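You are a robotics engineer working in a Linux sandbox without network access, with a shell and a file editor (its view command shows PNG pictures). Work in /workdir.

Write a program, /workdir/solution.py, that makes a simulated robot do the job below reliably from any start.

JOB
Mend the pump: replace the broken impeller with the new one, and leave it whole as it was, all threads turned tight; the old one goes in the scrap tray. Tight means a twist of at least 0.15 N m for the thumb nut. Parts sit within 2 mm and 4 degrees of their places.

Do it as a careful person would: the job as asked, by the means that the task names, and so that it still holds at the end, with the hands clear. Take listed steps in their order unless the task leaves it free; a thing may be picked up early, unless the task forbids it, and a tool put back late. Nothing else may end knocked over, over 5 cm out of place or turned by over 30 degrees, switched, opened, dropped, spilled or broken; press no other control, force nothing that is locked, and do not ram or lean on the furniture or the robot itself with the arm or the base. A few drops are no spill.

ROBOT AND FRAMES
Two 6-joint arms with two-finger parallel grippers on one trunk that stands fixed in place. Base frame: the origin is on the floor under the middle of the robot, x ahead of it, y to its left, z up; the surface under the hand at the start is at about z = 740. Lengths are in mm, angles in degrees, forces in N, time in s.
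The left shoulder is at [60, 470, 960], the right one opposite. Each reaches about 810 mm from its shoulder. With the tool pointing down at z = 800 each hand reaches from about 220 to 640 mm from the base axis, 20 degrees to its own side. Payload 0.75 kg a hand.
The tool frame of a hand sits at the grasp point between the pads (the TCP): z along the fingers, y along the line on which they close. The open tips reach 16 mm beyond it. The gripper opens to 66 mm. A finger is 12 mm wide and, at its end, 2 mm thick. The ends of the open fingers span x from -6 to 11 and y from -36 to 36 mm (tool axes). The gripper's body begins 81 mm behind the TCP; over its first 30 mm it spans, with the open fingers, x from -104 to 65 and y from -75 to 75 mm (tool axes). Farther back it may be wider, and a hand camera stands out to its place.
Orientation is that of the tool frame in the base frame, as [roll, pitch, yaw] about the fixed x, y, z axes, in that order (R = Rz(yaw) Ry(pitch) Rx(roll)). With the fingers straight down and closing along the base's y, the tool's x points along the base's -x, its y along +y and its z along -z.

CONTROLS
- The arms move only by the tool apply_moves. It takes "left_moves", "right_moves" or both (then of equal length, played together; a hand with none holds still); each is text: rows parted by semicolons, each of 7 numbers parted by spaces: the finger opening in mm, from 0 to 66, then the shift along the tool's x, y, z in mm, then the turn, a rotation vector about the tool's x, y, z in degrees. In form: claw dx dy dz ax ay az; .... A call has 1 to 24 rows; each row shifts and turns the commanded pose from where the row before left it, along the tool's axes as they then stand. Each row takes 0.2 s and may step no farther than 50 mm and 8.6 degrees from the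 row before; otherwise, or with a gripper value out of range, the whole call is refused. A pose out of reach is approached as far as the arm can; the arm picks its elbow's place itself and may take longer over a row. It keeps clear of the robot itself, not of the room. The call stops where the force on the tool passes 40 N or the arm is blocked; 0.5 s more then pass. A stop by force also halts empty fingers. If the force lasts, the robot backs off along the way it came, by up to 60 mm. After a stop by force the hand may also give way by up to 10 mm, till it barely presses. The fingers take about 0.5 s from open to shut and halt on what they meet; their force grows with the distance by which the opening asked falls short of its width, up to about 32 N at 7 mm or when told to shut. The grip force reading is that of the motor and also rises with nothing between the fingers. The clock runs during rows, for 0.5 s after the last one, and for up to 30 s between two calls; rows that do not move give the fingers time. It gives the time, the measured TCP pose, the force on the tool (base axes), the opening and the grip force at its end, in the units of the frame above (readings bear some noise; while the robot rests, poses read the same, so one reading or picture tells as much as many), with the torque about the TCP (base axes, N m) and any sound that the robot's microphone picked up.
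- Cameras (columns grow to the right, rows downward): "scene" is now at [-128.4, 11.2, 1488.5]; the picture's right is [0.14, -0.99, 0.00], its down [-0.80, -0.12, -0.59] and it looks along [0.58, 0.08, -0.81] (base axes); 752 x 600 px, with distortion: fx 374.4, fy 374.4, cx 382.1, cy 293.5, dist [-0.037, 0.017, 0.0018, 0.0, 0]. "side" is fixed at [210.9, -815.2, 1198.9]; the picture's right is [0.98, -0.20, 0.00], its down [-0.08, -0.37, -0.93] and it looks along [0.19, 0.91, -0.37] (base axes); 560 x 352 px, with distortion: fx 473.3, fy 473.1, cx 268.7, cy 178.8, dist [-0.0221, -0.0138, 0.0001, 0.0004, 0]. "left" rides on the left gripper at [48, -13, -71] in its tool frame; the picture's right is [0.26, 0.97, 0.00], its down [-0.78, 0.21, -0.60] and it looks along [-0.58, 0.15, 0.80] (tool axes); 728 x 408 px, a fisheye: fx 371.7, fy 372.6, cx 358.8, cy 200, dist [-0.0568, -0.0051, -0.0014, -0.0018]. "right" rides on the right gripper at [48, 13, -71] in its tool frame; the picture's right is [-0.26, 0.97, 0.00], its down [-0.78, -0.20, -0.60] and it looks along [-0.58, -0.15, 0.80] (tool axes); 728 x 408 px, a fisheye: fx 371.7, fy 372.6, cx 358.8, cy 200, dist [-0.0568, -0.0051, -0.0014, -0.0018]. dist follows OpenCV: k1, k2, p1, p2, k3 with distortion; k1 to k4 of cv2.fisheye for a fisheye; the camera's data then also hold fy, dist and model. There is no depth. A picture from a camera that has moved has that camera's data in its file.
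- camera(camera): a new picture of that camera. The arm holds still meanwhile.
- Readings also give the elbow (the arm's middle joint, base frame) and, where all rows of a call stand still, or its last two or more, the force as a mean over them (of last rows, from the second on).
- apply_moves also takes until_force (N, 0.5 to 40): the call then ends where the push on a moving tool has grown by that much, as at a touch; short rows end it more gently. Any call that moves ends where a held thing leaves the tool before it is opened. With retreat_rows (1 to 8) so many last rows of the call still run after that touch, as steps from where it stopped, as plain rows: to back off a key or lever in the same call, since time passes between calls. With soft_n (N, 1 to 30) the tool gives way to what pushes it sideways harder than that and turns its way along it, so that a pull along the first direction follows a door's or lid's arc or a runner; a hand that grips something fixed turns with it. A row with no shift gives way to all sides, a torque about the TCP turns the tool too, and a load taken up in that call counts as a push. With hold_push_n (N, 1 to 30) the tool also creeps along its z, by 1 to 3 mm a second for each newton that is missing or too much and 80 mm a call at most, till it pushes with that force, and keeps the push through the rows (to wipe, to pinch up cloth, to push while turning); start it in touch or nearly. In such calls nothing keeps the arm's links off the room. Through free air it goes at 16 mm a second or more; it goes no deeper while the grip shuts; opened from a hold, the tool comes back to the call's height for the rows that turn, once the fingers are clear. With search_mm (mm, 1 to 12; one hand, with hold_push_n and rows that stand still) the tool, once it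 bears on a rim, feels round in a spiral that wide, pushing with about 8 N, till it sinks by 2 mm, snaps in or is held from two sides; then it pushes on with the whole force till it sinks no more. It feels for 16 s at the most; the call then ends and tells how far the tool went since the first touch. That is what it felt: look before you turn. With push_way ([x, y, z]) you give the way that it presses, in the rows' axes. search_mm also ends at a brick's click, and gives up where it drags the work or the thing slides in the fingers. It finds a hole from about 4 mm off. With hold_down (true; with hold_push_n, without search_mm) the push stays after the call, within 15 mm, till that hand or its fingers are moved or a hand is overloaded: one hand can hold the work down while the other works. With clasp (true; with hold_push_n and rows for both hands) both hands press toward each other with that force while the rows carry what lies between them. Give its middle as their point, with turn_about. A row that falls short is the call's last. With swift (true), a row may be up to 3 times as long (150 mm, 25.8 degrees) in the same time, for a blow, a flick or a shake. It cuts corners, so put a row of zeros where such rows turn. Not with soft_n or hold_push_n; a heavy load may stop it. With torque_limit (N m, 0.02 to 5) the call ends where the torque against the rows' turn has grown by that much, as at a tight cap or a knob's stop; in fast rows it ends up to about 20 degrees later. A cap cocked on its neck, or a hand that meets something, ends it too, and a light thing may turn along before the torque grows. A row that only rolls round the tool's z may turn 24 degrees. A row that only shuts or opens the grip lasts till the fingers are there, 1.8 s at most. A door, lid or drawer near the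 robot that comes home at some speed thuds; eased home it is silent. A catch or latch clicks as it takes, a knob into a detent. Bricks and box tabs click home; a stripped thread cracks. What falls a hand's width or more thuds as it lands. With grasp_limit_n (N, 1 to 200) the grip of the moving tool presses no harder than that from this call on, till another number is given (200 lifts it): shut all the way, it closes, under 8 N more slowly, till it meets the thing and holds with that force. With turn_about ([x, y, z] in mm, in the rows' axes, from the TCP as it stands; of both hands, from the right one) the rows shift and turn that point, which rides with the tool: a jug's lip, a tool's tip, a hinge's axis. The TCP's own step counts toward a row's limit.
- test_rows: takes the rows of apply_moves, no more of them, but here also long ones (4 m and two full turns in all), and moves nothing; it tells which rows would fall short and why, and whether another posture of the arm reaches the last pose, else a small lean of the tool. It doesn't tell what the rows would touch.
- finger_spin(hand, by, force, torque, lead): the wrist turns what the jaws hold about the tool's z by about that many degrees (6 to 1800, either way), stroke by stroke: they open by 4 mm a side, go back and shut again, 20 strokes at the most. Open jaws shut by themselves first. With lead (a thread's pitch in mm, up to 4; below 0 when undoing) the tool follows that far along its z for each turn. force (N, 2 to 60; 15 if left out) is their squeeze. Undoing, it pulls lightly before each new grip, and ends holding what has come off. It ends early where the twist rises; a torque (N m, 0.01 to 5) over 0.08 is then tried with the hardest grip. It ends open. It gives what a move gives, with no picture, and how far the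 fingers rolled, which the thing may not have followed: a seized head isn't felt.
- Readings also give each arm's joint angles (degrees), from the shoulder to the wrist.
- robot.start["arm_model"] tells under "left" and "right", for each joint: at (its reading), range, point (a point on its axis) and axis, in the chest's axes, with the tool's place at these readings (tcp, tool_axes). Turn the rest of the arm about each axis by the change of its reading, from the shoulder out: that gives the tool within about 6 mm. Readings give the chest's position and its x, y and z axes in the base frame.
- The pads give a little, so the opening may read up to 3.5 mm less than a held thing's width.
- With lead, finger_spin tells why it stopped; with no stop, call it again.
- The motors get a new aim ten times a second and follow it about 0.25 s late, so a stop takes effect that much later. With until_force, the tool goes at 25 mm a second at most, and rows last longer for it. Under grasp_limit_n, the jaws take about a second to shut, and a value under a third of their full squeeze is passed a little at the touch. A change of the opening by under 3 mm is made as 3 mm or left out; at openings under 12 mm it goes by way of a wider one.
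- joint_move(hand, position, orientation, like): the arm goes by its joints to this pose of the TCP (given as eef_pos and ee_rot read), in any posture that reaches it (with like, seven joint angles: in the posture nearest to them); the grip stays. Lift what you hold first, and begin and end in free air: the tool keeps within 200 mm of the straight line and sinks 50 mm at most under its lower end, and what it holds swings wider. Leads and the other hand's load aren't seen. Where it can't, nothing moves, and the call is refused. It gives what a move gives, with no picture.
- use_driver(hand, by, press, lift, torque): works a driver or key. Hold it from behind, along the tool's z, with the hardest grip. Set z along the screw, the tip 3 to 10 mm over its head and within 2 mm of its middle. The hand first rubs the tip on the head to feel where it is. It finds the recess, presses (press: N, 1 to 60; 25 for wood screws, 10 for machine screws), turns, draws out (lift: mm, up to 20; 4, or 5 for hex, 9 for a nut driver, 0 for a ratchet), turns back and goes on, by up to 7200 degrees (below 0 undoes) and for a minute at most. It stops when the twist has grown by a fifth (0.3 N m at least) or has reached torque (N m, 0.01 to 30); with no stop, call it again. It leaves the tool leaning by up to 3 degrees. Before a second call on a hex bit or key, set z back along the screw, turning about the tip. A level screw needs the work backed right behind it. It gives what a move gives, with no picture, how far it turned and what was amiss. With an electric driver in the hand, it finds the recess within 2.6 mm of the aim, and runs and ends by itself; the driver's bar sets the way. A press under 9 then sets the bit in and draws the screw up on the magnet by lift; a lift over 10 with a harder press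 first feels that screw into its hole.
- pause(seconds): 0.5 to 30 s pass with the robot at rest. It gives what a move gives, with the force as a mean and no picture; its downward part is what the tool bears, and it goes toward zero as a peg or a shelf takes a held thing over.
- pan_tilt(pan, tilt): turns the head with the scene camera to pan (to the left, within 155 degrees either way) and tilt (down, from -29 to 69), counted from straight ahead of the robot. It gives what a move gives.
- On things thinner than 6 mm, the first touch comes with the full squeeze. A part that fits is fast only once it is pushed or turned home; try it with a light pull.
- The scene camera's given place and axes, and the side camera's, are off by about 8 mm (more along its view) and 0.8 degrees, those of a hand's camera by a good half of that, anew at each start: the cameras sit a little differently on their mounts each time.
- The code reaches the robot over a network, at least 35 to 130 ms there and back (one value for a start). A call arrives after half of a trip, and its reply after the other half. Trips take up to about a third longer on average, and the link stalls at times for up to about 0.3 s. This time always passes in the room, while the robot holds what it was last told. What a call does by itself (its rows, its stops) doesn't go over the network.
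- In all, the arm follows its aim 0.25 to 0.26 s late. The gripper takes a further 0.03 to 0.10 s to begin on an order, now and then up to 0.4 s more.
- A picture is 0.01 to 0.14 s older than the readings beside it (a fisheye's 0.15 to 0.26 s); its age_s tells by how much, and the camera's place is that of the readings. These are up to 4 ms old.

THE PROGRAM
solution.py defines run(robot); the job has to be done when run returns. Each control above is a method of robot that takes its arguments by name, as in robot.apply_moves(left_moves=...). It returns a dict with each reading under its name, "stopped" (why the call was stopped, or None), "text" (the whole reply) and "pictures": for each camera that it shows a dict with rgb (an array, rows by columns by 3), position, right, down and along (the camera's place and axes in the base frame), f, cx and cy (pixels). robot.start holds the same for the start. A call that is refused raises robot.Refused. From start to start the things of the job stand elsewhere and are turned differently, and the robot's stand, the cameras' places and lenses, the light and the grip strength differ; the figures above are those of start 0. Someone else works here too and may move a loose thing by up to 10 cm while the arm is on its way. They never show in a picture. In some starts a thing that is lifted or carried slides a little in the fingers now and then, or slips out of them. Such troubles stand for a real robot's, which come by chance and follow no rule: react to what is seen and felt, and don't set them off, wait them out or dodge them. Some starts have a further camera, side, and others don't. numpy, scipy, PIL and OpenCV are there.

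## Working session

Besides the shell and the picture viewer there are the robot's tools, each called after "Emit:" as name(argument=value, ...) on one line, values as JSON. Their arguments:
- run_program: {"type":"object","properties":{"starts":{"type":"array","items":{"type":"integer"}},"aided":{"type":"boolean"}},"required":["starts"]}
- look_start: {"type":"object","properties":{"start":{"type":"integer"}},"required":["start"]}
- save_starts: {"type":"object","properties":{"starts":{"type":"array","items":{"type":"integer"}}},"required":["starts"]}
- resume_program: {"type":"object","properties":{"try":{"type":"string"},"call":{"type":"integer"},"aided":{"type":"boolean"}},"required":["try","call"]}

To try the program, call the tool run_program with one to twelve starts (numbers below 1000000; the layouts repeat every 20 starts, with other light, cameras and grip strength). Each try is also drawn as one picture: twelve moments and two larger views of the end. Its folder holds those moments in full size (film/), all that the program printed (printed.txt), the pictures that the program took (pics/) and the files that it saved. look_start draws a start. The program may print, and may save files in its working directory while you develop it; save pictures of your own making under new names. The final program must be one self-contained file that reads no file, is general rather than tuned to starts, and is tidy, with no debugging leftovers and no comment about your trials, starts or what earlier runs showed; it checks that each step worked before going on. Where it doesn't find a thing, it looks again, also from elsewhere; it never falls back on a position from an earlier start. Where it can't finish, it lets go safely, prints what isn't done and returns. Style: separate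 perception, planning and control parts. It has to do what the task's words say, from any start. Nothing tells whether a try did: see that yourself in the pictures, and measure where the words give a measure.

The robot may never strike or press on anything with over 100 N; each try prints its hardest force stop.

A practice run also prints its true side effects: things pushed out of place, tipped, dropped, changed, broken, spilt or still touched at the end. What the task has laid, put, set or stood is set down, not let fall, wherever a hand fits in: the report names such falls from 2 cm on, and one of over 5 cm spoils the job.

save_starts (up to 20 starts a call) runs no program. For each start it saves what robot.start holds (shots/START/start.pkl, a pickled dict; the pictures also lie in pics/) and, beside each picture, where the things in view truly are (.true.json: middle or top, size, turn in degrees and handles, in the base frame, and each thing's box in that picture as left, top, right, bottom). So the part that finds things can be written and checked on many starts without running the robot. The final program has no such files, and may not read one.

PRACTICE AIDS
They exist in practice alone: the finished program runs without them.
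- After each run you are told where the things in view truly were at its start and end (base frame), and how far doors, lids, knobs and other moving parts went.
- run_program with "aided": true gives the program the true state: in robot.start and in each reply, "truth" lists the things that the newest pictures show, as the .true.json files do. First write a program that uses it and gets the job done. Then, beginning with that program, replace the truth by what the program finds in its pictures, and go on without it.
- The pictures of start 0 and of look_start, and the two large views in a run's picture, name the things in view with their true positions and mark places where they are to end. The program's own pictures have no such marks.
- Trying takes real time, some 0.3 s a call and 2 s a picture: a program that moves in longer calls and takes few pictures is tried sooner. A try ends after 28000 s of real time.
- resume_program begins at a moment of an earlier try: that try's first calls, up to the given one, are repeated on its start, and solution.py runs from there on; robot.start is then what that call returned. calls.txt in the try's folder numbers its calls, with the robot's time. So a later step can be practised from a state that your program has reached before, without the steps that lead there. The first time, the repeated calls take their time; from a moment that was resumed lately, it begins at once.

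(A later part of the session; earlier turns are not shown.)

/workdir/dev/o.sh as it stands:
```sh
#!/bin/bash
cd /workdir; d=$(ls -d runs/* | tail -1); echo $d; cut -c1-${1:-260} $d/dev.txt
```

```bash
cd /workdir && dev/o.sh; cat runs/028*/printed.txt | head -20
```

```text
runs/028_start7
right 500 1 [2, 3, 3, 2] [ 0.6 -0.4 -3.2  0.3] [ 0.9 -0.2 -0.3  0.1] [ 0.7 -0.  -0.6  0.3] [0.2 0.  0.6 0.3] dips [ 0.7 -0.5 -8.2] [ 0.8 -0.2 -7.4] [ 0.3 -0.1 -8.5] [ 0.3 -0.3 -7.9]
right 500 0 [3, 2, 0, 0] [-0.1  0.  -0.8  0.3] [ 0.8 -0.3 -0.4  0.1] [-0.7 -0.  -0.4  0. ] [-0.6  0.2 -1.   0.3] dips [ 0.2  0.  -6.5] [ 0.7 -0.4 -7.1] [-2.2 -0.3 -7.3] [ -2.    0.1 -10.1]
   lead [-0.1 -1.2 -0.4 -0.2 -0.1 -0.3] [ 0.2 -0.3 -0.1  0.2  0.2  0.3]
right 560 1 [11, 0, 0, 0] [ 1.1 -0.3 -0.3  0.2] [-2.4 -0.2 -1.7  0.2] [-1.3 -0.3 -2.6  0.4] [0.2 0.1 0.7 0.3] dips [ 1.3 -0.4 -6.3] [-1.9 -0.2 -7.7] [-0.6 -0.2 -6.6] [-1.  -0.2 -8. ]
right 560 0 [0, 6, 10, 0] [-1.1 -0.5 -3.2  0.4] [1.2 0.1 0.1 0.3] [ 0.4  0.4 -1.7  0.2] [-2.1 -0.  -2.   0.2] dips [-0.8 -0.5 -6.5] [ 1.1  0.1 -6.4] [ 0.5  0.2 -7.6] [-2.6 -0.3 -7.5]
   lead [-0.1 -1.2 -0.5 -0.2  0.  -0.4] [ 0.2 -0.6 -0.3  0.2  0.2  0.3]
right 578 1 [2, 0, 0, 8] [ 0.7 -0.2  0.2  0.3] [-0.8 -0.4 -1.6  0.3] [-1.1 -0.7  0.1  0.2] [ 2.6 -0.   2.8  0.1] dips [ 0.4 -0.  -6.9] [-0.7 -0.4 -5.8] [-2.1 -0.7 -9.8] [ 1.6 -0.2 -7.3]
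right 578 0 [9, 3, 1, 5] [-0.9  0.2 -2.3  0. ] [-0.2  0.  -0.8 -0.1] [-0.7 -1.   0.3  0.2] [-0.2 -0.4 -1.   0.3] dips [ 0.1 -0.  -7.3] [ 0.4  0.  -7.7] [-1.5 -1.2 -7. ] [ 0.9 -0.4 -3.9]
   lead [-0.1 -1.2 -0.5 -0.2  0.  -0.5] [ 0.2 -0.6 -0.3  0.2  0.2  0.3]
right 646 1 [10, 6, 0, 10] [ 0.6 -0.2  1.4  0.3] [ 1.7 -0.4  2.5 -0.1] [-0.7 -0.2  0.   0. ] [ 0.  -0.5 -3.3  0.2] dips [ 0.3 -0.5 -7.1] [  0.2  -0.3 -10. ] [-1.2 -0.3 -9.7] [-0.2 -0.4 -9.7]
right 646 0 [3, 0, 2, 4] [ 0.8 -0.2 -1.4 -0.2] [-0.6 -0.  -0.4  0.3] [-0.2  0.2 -0.1 -0.2] [-2.1 -0.1 -5.1  0.2] dips [ 0.7 -0.1 -8.1] [-1.4  0.2 -7.9] [-1.1  0.3 -6.4] [ 0.6  0.  -2.8]
   lead [ 0.  -1.2 -0.7 -0.2 -0.2 -0.2] [ 0.2 -0.6 -0.3  0.2  0.3  0.3]
left 540 1 [5, 3, 4, 9] [ 1.5 -0.5 -2.  -0.3] [ 0.7 -0.5 -2.1 -0.1] [-1.8 -0.3 -3.3  0.3] [ 1.5 -0.5  1.3  0.2] dips [  0.4  -0.3 -11. ] [ 0.8 -0.6 -8.9] [-0.7 -0.3 -7.2] [ 1.7 -0.7 -5.7]
left 540 0 [5, 5, 7, 7] [ 1.3 -0.4  0.6  0.1] [ 1.8 -0.5 -0.1  0.3] [2.8 0.  0.5 0.4] [ 0.1 -0.2 -1.3  0.3] dips [ 2.  -0.5 -5.7] [ 1.2 -0.5 -6. ] [ 1.9 -0.1 -9.6] [ 0.7 -0.2 -6.5]
   lead [-0.2 -1.2 -0.4 -0.2 -0.1 -0.3] [ 0.2 -0.5 -0.2  0.2  0.2  0.3]
```

```bash
cd /workdir && ls -R src dev | head -60 && wc -l src/* dev/*.py
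```

```text
dev:
armdata.pkl
armfit.py
b.sh
base0.py
build.py
bundle.py
dbg.py
e1.py
e10.py
e11.py
e12.py
e2.py
e3.py
e4.py
e5.py
e6.py
e7.py
e8.py
e9.py
f1.py
f2.py
fingerfit.py
fingerfit2.py
kin.py
lib.py
load.py
logwrap.py
map.py
mont.py
mounts.pkl
o.sh
pumpfit.py
pumpfit2.py
stage.py
t1.py
t2.py
t3.py
vis0.py

src:
10_geometry.py
20_shapes.py
30_vision.py
50_arm.py
  106 src/10_geometry.py
  181 src/20_shapes.py
  205 src/30_vision.py
  233 src/50_arm.py
   32 dev/armfit.py
   27 dev/base0.py
    4 dev/build.py
   45 dev/bundle.py
   20 dev/dbg.py
   38 dev/e1.py
   23 dev/e10.py
   36 dev/e11.py
   15 dev/e12.py
   22 dev/e2.py
   28 dev/e3.py
   14 dev/e4.py
   29 dev/e5.py
   33 dev/e6.py
   28 dev/e7.py
   49 dev/e8.py
   12 dev/e9.py
   23 dev/f1.py
   36 dev/f2.py
   17 dev/fingerfit.py
   49 dev/fingerfit2.py
   17 dev/kin.py
   19 dev/lib.py
   16 dev/load.py
   25 dev/logwrap.py
   18 dev/map.py
   12 dev/mont.py
   50 dev/pumpfit.py
   28 dev/pumpfit2.py
   37 dev/stage.py
   13 dev/t1.py
    9 dev/t2.py
    7 dev/t3.py
  106 dev/vis0.py
 1662 total
```

```bash
cd /workdir && cat src/00* src/10* src/20*
```

```text
"""Mend the pump: take off the thumb nuts and the cover, swap the impeller, and put it all together again.

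Lengths are in mm and angles in degrees. Poses are 4 x 4 matrices.
"""
import cv2
import numpy as np
from numpy.linalg import inv, norm
from scipy.spatial.transform import Rotation

# ======================================================================================================
# Geometry
# ======================================================================================================

UP = np.array([0.0, 0.0, 1.0])
UPPER_ARM, FOREARM, HAND = 305.9, 300.0, 199.75


def pose(axes=None, origin=(0, 0, 0)):
    result = np.eye(4)
    if axes is not None:
        result[:3, :3] = axes
    result[:3, 3] = origin
    return result


def shift(x, y, z):
    return pose(None, (x, y, z))


def turn(vector):
    return Rotation.from_rotvec(vector, degrees=True).as_matrix()


def turn_of(axes):
    return Rotation.from_matrix(axes).as_rotvec(degrees=True)


def about_z(angle):
    c, s = np.cos(np.radians(angle)), np.sin(np.radians(angle))
    return np.array([[c, -s, 0], [s, c, 0], [0, 0, 1.0]])


def about_y(angle):
    c, s = np.cos(np.radians(angle)), np.sin(np.radians(angle))
    return np.array([[c, 0, s], [0, 1.0, 0], [-s, 0, c]])


def step(six):
    """The pose that shifts by the first three numbers and turns by the last three."""
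    return pose(turn(six[3:]), six[:3])


def step_of(frame):
    return np.r_[frame[:3, 3], turn_of(frame[:3, :3])]


def carry(frame, points):
    return np.asarray(points, float) @ frame[:3, :3].T + frame[:3, 3]


def wrap(angle):
    return (angle + 180.0) % 360.0 - 180.0


def bearing(vector):
    return np.degrees(np.arctan2(vector[1], vector[0]))


def polar(radius, angle, z=0.0):
    return np.array([radius * np.cos(np.radians(angle)), radius * np.sin(np.radians(angle)), z])


def upright(x, y, z, yaw=0.0):
    return pose(about_z(yaw), (x, y, z))


def tilt_of(frame):
    return np.degrees(np.arccos(np.clip(frame[2, 2], -1, 1)))


def tool_axes(heading, lean=0.0):
    """Fingers down, the camera looking along the heading, and the tips swung that way by the lean."""
    return about_z(heading) @ about_y(-lean) @ np.diag([-1.0, 1.0, -1.0])


def forward(joints, shoulder):
    axes = about_z(joints[0]) @ about_y(joints[1])
    point = shoulder + axes[:, 2] * UPPER_ARM
    axes = axes @ about_y(joints[2])
    point = point + axes[:, 2] * FOREARM
    axes = axes @ about_z(joints[3]) @ about_y(joints[4]) @ about_z(joints[5])
    return pose(axes, point + axes[:, 2] * HAND)


def backward(tool, shoulder):
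    """The joint angles, with the elbow up, that bring the tool to this pose."""
    wrist = tool[:3, 3] - tool[:3, 2] * HAND - shoulder
    elbow = np.arccos(np.clip((wrist @ wrist - UPPER_ARM ** 2 - FOREARM ** 2) / (2 * UPPER_ARM * FOREARM), -1, 1))
    lift = np.arctan2(norm(wrist[:2]), wrist[2]) - np.arctan2(FOREARM * np.sin(elbow),
                                                              UPPER_ARM + FOREARM * np.cos(elbow))
    swing = np.arctan2(wrist[1], wrist[0])
    rest = (about_z(np.degrees(swing)) @ about_y(np.degrees(lift + elbow))).T @ tool[:3, :3]
    return np.degrees([swing, lift, elbow, np.arctan2(rest[1, 2], rest[0, 2]),
                       np.arccos(np.clip(rest[2, 2], -1, 1)), np.arctan2(rest[2, 1], -rest[2, 0])])


# ======================================================================================================
# Perception: the shapes of the parts
# ======================================================================================================

TABLE = 740.0
STUDS = [polar(52.0, angle) for angle in (90.0, 205.0, 335.0)]
FLANGE = 68.0
IMPELLER_SEAT = 71.0
NUT_SEAT = 73.0
NUT_HEIGHT = 36.0


class Shape:
    """The edges of a rigid thing in its own frame, and the upright cylinders that hide them."""

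    def __init__(self):
        self.points = np.zeros((0, 3))
        self.tangents = np.zeros((0, 3))
        self.facing = np.zeros((0, 3))
        self.barrels = []
        self.solids = []

    def _add(self, points, tangents, facing=None):
        self.points = np.vstack([self.points, points])
        self.tangents = np.vstack([self.tangents, tangents])
        self.facing = np.vstack([self.facing, np.zeros_like(points) if facing is None else facing])
        return self

    def ring(self, radius, z, centre=(0, 0), span=(0.0, 360.0), pitch=2.0, near_side=False):
        count = max(3, int(np.radians(span[1] - span[0]) * radius / pitch))
        angles = np.radians(span[0] + (np.arange(count) + 0.5) / count * (span[1] - span[0]))
        out = np.c_[np.cos(angles), np.sin(angles), np.zeros(count)]
        return self._add(out * radius + (centre[0], centre[1], z), np.cross(UP, out), out if near_side else None)

    def line(self, start, end, pitch=2.0, near_side=False):
        start, end = np.array(start, float), np.array(end, float)
        count = max(2, int(norm(end - start) / pitch))
        along = np.tile((end - start) / norm(end - start), (count, 1))
        points = start + ((np.arange(count) + 0.5) / count)[:, None] * (end - start)
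        return self._add(points, along, np.cross(along, UP) if near_side else None)

    def oblong(self, half_x, half_y, corner, z, pitch=5.0, near_side=False):
        for quarter in range(4):
            a, b = (half_x, half_y) if quarter % 2 == 0 else (half_y, half_x)
            axes = about_z(90 * quarter)
            self.line(axes @ (a, corner - b, z), axes @ (a, b - corner, z), pitch, near_side)
            if corner > 0:
                self.ring(corner, z, axes @ (a - corner, b - corner, 0), (90 * quarter, 90 * quarter + 90),
                          pitch, near_side)
        return self

    def barrel(self, radius, low, high, centre=(0, 0), pitch=2.0):
        """An upright cylinder whose two outlines count as edges."""
        self.barrels.append((centre[0], centre[1], radius, low, high, pitch))
        return self

    def solid(self, radius, low, high, centre=(0, 0)):
        self.solids.append((centre[0], centre[1], radius, low, high))
        return self

    def plus(self, other, frame, edges=True):
        """This shape together with another that stands upright at the frame; without edges it only hides."""
        both = Shape()._add(self.points, self.tangents, self.facing)
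        both.barrels, both.solids = list(self.barrels), list(self.solids)
        x, y, z = frame[:3, 3]
        for a, b, radius, low, high in other.solids:
            both.solid(radius, low + z, high + z, carry(frame, (a, b, 0)))
        if edges:
            axes = frame[:3, :3].T
            both._add(carry(frame, other.points), other.tangents @ axes, other.facing @ axes)
            for a, b, radius, low, high, pitch in other.barrels:
                both.barrel(radius, low + z, high + z, carry(frame, (a, b, 0)), pitch)
        return both

    def hides(self, points, eye):
        hidden = np.zeros(len(points), bool)
        way = eye - points
        rise = np.where(np.abs(way[:, 2]) < 1e-6, 1e-6, way[:, 2])
        flat = (way[:, :2] ** 2).sum(1) + 1e-9
        for x, y, radius, low, high in self.solids:
            a, b = (low + 0.3 - points[:, 2]) / rise, (high - 0.3 - points[:, 2]) / rise
            enter, leave = np.clip(np.minimum(a, b), 0, 1), np.clip(np.maximum(a, b), 0, 1)
            offset = points[:, :2] - (x, y)
            nearest = np.clip(-(offset * way[:, :2]).sum(1) / flat, enter, leave)
            hidden |= (leave > enter) & (norm(offset + nearest[:, None] * way[:, :2], axis=1) < radius - 0.3)
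        return hidden

    def edges(self, eye):
        """The edge points that can be seen from the eye, with their tangents."""
        way = eye - self.points
        shown = ~self.facing.any(axis=1) | ((way * self.facing).sum(1) > 0.12 * norm(way, axis=1))
        points, tangents = [self.points[shown]], [self.tangents[shown]]
        for x, y, radius, low, high, pitch in self.barrels:
            towards = eye[:2] - (x, y)
            if norm(towards) < 1.5 * radius:
                continue
            spread = np.degrees(np.arccos(radius / norm(towards)))
            count = max(2, int((high - low) / pitch))
            heights = low + (np.arange(count) + 0.5) / count * (high - low)
            for side in (-1, 1):
                points.append(polar(radius, bearing(towards) + side * spread) + (x, y, 0) + np.outer(heights, UP))
                tangents.append(np.tile(side * UP, (count, 1)))
        points, tangents = np.vstack(points), np.vstack(tangents)
        shown = ~self.hides(points, eye)
        return points[shown], tangents[shown]


def nut_shape():
    nut = Shape().ring(11.7, NUT_HEIGHT).barrel(11.9, 25, 35).barrel(5.85, 4, 22).ring(8.1, 1.4, pitch=1.5)
    return nut.solid(11.7, 24, NUT_HEIGHT).solid(5.85, 0, 24.6).solid(8.1, 0, 1.4)


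def ear(shape, stud, radius, z, taper, length):
    """Adds the outline of a lug round a stud."""
    angle = bearing(stud)
    shape.ring(radius, z, stud, (angle - 75, angle + 75), 1.5).solid(radius - 0.4, z - 5, z - 0.5, stud)
    for side in (-1, 1):
        start = stud + polar(radius, angle + side * (90 - taper), z)
        shape.line(start, start + polar(length, angle + side * (180 - taper)), 1.5)


def cover_shape():
    cover = Shape().ring(17.05, 55).ring(13.9, 55).barrel(17.05, 38, 53).ring(34, 27, pitch=4).ring(37.05, 24, pitch=3)
    cover.solid(17, 20, 55).solid(34, 0, 27).solid(37, 0, 24)
    for radius in (42, 52, 60):
        cover.solid(10.5, 4, 24, polar(radius, 34))
    for stud in STUDS:
        ear(cover, stud, 9.05, 5.0, 11.3, 13)
        cover.ring(2.85, 5.0, stud, pitch=1.2)
    return cover


def base_shape():
    base = Shape().oblong(74.4, 64.4, 8.3, 14.5).oblong(75.2, 65.1, 8.3, 7.5, near_side=True)
    return base.solid(41.5, 62, FLANGE + 1).solid(38, 14, 62)


def motor_shape():
    motor = base_shape()
    for first, last in ((90, 205), (205, 335), (335, 450)):
        motor.ring(41.8, 69.3, span=(first + 17, last - 17))
    for stud in STUDS:
        ear(motor, stud, 8.85, 69.3, 6.8, 11)
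        motor.barrel(2.4, 72, 86, stud).solid(2.4, FLANGE, 88, stud)
    return motor


def impeller_shape(vanes):
    impeller = Shape().ring(21, 3.4).ring(7.05, 22.2, pitch=1.2).barrel(7.05, 15, 21, pitch=1.2)
    for angle in vanes:
        axes = about_z(angle)
        for side in (-1.2, 1.2):
            impeller.line(axes @ (9, side, 14), axes @ (22, side, 14), 1.5)
    return impeller.solid(7, 0, 22).solid(21, 0, 3)


def finger_shape(gap):
    """The outlines of both fingers as the hand's camera sees them."""
    fingers = Shape()
    for side in (-1, 1):
        def at(x, y, z):
            return x, side * (y + gap / 2), z
        fingers.line(at(8.9, 3.1, 14.4), at(17.4, 21.0, -27.4), pitch=1.8)
        fingers.line(at(4.7, 0.0, 16.2), at(-0.6, 0.0, 16.2), pitch=0.7)
        fingers.line(at(-1.8, 0.1, 14.6), at(-18.3, 4.7, -31.3), pitch=1.7)
    return fingers


def finger_hulls(gap):
    """Convex pieces that together cover the fingers."""
    wedge = [(8.5, 0, 16.2), (8.5, 2.3, 16.2), (-1.2, 0, 16.2), (-1.2, 2.3, 16.2),
             (19.6, 4, -38), (19.6, 25.7, -38), (-26, 6.8, -52), (-20, 25, -38)]
    heel = [(x, y, z) for x, z in ((19, -36), (25, -43), (28, -52), (27, -62), (0, -66), (-26, -52))
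            for y in (4, 30)]
    return [np.array(piece) * (1, side, 1) + (0, side * gap / 2, 0) for piece in (wedge, heel) for side in (-1, 1)]


NUT, COVER, BASE, MOTOR = nut_shape(), cover_shape(), base_shape(), motor_shape()
OLD_IMPELLER, NEW_IMPELLER = impeller_shape(()), impeller_shape((0, 90, 180, 270))

cat: 'src/00*': No such file or directory
```

```bash
cd /workdir && cat src/30*
```

```text
# ======================================================================================================
# Perception: pictures, and fitting shapes to their edges
# ======================================================================================================


class View:
    """One picture with its lens and the camera's pose."""

    def __init__(self, picture):
        self.rgb = picture["rgb"]
        self.size = np.array(self.rgb.shape[1::-1])
        self.image = cv2.GaussianBlur(self.rgb.astype(np.float32), (0, 0), 0.7)
        axes = np.column_stack([picture["right"], picture["down"], picture["along"]])
        self.camera = pose(Rotation.from_matrix(axes).as_matrix(), picture["position"])
        self.focal = np.array([picture["f"], picture.get("fy", picture["f"])], float)
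        self.centre = np.array([picture["cx"], picture["cy"]], float)
        self.fisheye = picture.get("model") == "fisheye"
        self.dist = np.array(picture.get("dist", np.zeros(5)), float)
        self.blind = np.zeros(self.rgb.shape[:2], np.uint8)
        if self.fisheye:
            rows, columns = np.indices(self.blind.shape)
            self.blind[np.hypot(columns - self.centre[0], rows - self.centre[1]) > 0.94 * self.focal[0]] = 1

    def project(self, points):
        """Pixels of points that are given in the camera's frame."""
        k = self.dist
        if self.fisheye:
            radius = np.hypot(points[..., 0], points[..., 1]) + 1e-9
            angle = np.minimum(np.arctan2(radius, points[..., 2]), 1.5)
            a = angle * angle
            bent = angle * (1 + a * (k[0] + a * (k[1] + a * (k[2] + a * k[3]))))
            return points[..., :2] * (bent / radius)[..., None] * self.focal + self.centre
        depth = np.maximum(points[..., 2], 1e-3)
        x, y = points[..., 0] / depth, points[..., 1] / depth
        a = x * x + y * y
        gain = 1 + a * (k[0] + a * (k[1] + a * k[4]))
        bent = np.stack([x * gain + 2 * k[2] * x * y + k[3] * (a + 2 * x * x),
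                         y * gain + k[2] * (a + 2 * y * y) + 2 * k[3] * x * y], -1)
        return bent * self.focal + self.centre

    def pixels(self, points):
        return self.project(carry(inv(self.camera), points))

    def on_level(self, pixels, z):
        """Where the rays of these pixels meet the level z."""
        lens = np.array([[self.focal[0], 0, self.centre[0]], [0, self.focal[1], self.centre[1]], [0, 0, 1]])
        straighten = cv2.fisheye.undistortPoints if self.fisheye else cv2.undistortPoints
        flat = straighten(np.array(pixels, float).reshape(-1, 1, 2), lens, self.dist).reshape(-1, 2)
        rays = np.c_[flat, np.ones(len(flat))] @ self.camera[:3, :3].T
        return self.camera[:3, 3] + rays * ((z - self.camera[2, 3]) / rays[:, 2:])

    def sample(self, field, pixels):
        cells = np.clip(np.rint(pixels), 0, self.size - 1).astype(int)
        return field[cells[..., 1], cells[..., 0]]

    def shows(self, pixels):
        inside = ((pixels > 3) & (pixels < self.size - 4)).all(axis=-1)
        return inside & (self.sample(self.blind, pixels) == 0)

    def cover_up(self, hulls, margin=3):
        """Leaves out the part of the picture behind these convex bodies, given in the camera's frame."""
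        covered = np.zeros_like(self.blind)
        for corners in hulls:
            shares = np.linspace(0, 1, 7)[:, None, None, None]
            points = (corners[:, None] * shares + corners[None] * (1 - shares)).reshape(-1, 3)
            cv2.fillConvexPoly(covered, cv2.convexHull(np.rint(self.project(points)).astype(np.int32)), 1)
        self.blind |= cv2.dilate(covered, np.ones((2 * margin + 1, 2 * margin + 1)))

    def outline(self, shape, frame):
        """The shape's edge points in sight, their pixels and their normals in the picture."""
        local = inv(self.camera) @ frame
        points, tangents = shape.edges(inv(local)[:3, 3])
        pixels = self.project(carry(local, points))
        along = self.project(carry(local, points + 0.1 * tangents)) - pixels
        along /= norm(along, axis=1)[:, None] + 1e-12
        return points, pixels, np.c_[along[:, 1], -along[:, 0]]

    def nearest_edges(self, pixels, normals, reach):
        """How far along each normal the likeliest edge lies, and whether there is one."""
        offsets = np.arange(-reach - 1, reach + 1.01, 0.5)
        across = pixels[:, None] + offsets[None, :, None] * normals[:, None]
        along = np.c_[-normals[:, 1], normals[:, 0]][:, None]
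        profile = 0.0
        for slide in (-1.5, 0.0, 1.5):
            at = (across + slide * along).astype(np.float32)
            profile += cv2.remap(self.image, at[..., 0], at[..., 1], cv2.INTER_LINEAR,
                                 borderMode=cv2.BORDER_REPLICATE) / 3
        slope = norm(profile[:, 2:] - profile[:, :-2], axis=2)
        offsets = offsets[1:-1]
        peak = np.zeros(slope.shape, bool)
        peak[:, 1:-1] = (slope[:, 1:-1] >= slope[:, :-2]) & (slope[:, 1:-1] > slope[:, 2:])
        merit = np.sqrt(slope) * peak * np.exp(-0.5 * (offsets / (0.7 * reach)) ** 2)
        best, each = np.clip(merit.argmax(1), 1, len(offsets) - 2), np.arange(len(pixels))
        before, top, after = slope[each, best - 1], slope[each, best], slope[each, best + 1]
        distance = offsets[best] + 0.25 * np.clip((before - after) / (before - 2 * top + after - 1e-6), -1, 1)
        return distance, (merit.max(1) > 0) & (top > 4.0)

    def edge_maps(self):
        """Edge strength for each of eight directions."""
        dx, dy = cv2.Sobel(self.image, -1, 1, 0) / 8, cv2.Sobel(self.image, -1, 0, 1) / 8
        channel = (dx ** 2 + dy ** 2).argmax(2)[..., None]
        dx, dy = np.take_along_axis(dx, channel, 2)[..., 0], np.take_along_axis(dy, channel, 2)[..., 0]
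        strength = np.hypot(dx, dy)
        strength = strength / (strength + 5) * (self.blind == 0)
        direction = np.arctan2(dy, dx)
        return [(strength * np.cos(direction - k * np.pi / 8) ** 12).astype(np.float32) for k in range(8)]


class Fit:
    """Where a shape was found, which share of its edge points agree, and how many of them were in sight."""

    def __init__(self, frame, share=0.0, count=0, spread=None):
        self.frame, self.share, self.count = frame, share, count
        self.spread = np.eye(6) * 1e6 if spread is None else spread

    def good(self, share=0.5, count=40):
        return self.share >= share and self.count >= count


def refine(view, shape, frame, doubt, expected=None, reaches=(6, 4, 3, 2, 2)):
    """Draws the shape onto the edges near it. Doubt is the covariance of a step from the expected pose."""
    expected = frame if expected is None else expected
    stiffness = inv(doubt)
    fit = Fit(frame)
    for reach in reaches:
        points, pixels, normals = view.outline(shape, frame)
        seen = view.shows(pixels)
        if seen.sum() < 12:
            return Fit(frame)
        points, pixels, normals = points[seen], pixels[seen], normals[seen]
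        distance, found = view.nearest_edges(pixels, normals, reach)
        local = inv(view.camera) @ frame
        slopes = np.stack([((view.project(carry(local @ step(0.01 * axis), points)) - pixels) * normals).sum(1)
                           for axis in np.eye(6)], 1) / 0.01
        strayed = step_of(inv(expected) @ frame)
        change = np.zeros(6)
        for _ in range(5):
            weights = 0.5 * found / (1 + ((distance - slopes @ change) / (reach / 3)) ** 2) ** 2
            system = (slopes.T * weights) @ slopes + stiffness
            change = np.linalg.solve(system, (slopes.T * weights) @ distance - stiffness @ strayed)
        frame = frame @ step(change)
        fit = Fit(frame, np.mean(found & (np.abs(distance - slopes @ change) < 0.9)), len(points), inv(system))
    return fit


def search(view, shape, frame, doubt, samples=1000):
    """The pose, within the doubt, at which the shape lies best on the picture's edges."""
    points, pixels, normals = view.outline(shape, frame)
    if len(points) < 12:
        return frame
    stride = max(1, len(points) // 250)
    points, pixels, normals = points[::stride], pixels[::stride], normals[::stride]
    bins = np.rint(np.arctan2(normals[:, 1], normals[:, 0]) / np.pi * 8).astype(int) % 8
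    local, maps, random = inv(view.camera) @ frame, view.edge_maps(), np.random.default_rng(0)
    middle, spread = np.zeros(6), doubt
    for blur in (11, 9, 7, 5, 3, 3):
        fields = np.stack([cv2.GaussianBlur(cv2.dilate(m, np.ones((blur, blur))), (0, 0), blur / 2) for m in maps])
        neutral = 1.3 * fields.mean()
        fields[:, view.blind > 0] = fields[:, [0, -1], :] = fields[:, :, [0, -1]] = neutral
        steps = random.multivariate_normal(middle, spread, samples)
        steps[0] = middle
        moved = points @ turn(steps[:, 3:]).transpose(0, 2, 1) + steps[:, None, :3]
        cells = np.clip(np.rint(view.project(carry(local, moved))), 0, view.size - 1).astype(int)
        best = steps[np.argsort(-fields[bins, cells[..., 1], cells[..., 0]].mean(1))[:samples // 40]]
        middle, spread = best.mean(0), 1.5 * np.cov(best.T) + 1e-4 * doubt
    return frame @ step(best[0])


def doubt_of(sideways, height, tilt, yaw):
    return np.diag(np.square([sideways, sideways, height, tilt, tilt, yaw], dtype=float))


def camera_doubt(view, frame, shifts, turns):
    """What an unsure camera pose means for a thing at the frame, as the covariance of a step of the thing."""
    local = inv(view.camera) @ frame
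    slopes = np.stack([step_of(inv(local) @ step(0.01 * axis) @ local) for axis in np.eye(6)], 1) / 0.01
    return slopes @ doubt_of(shifts, shifts, turns, turns) @ slopes.T


def locate(view, shape, frame, doubt, enough=0.55):
    """Fits the shape where it is expected, and searches round about if that does not convince."""
    fit = refine(view, shape, frame, doubt)
    if fit.share < enough:
        other = refine(view, shape, search(view, shape, frame, doubt), doubt, frame)
        if other.share > fit.share:
            fit = other
    return fit


def find_fingers(view, tool, gap):
    """The tool's pose in the picture, from the outlines of the dark fingers."""
    shape = finger_shape(gap)
    points, pixels, normals = view.outline(shape, tool)
    local = inv(view.camera) @ tool
    middles = view.project(carry(local, np.outer(np.sign(points[:, 1]), (0, gap / 2 + 3, 0)) + (4, 0, 0)))
    outward = normals * np.sign(((pixels - middles) * normals).sum(1))[:, None]
    light = cv2.GaussianBlur(np.log(view.image.mean(2) + 10), (0, 0), 1.5)
    across, along = np.arange(-12, 12.1, 0.75), np.arange(-16, 16.1, 2.0)
    shifts = np.stack(np.meshgrid(across, across, along), -1).reshape(-1, 3)
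    tried = view.project(carry(local, points)[None] + shifts[:, None])
    contrast = view.sample(light, tried + 2 * outward) - view.sample(light, tried - 2 * outward)
    best = shifts[np.clip(contrast, -0.5, 0.7).mean(1).argmax()]
    return refine(view, shape, view.camera @ shift(*best) @ local, doubt_of(10, 10, 0.3, 0.3), tool)
```

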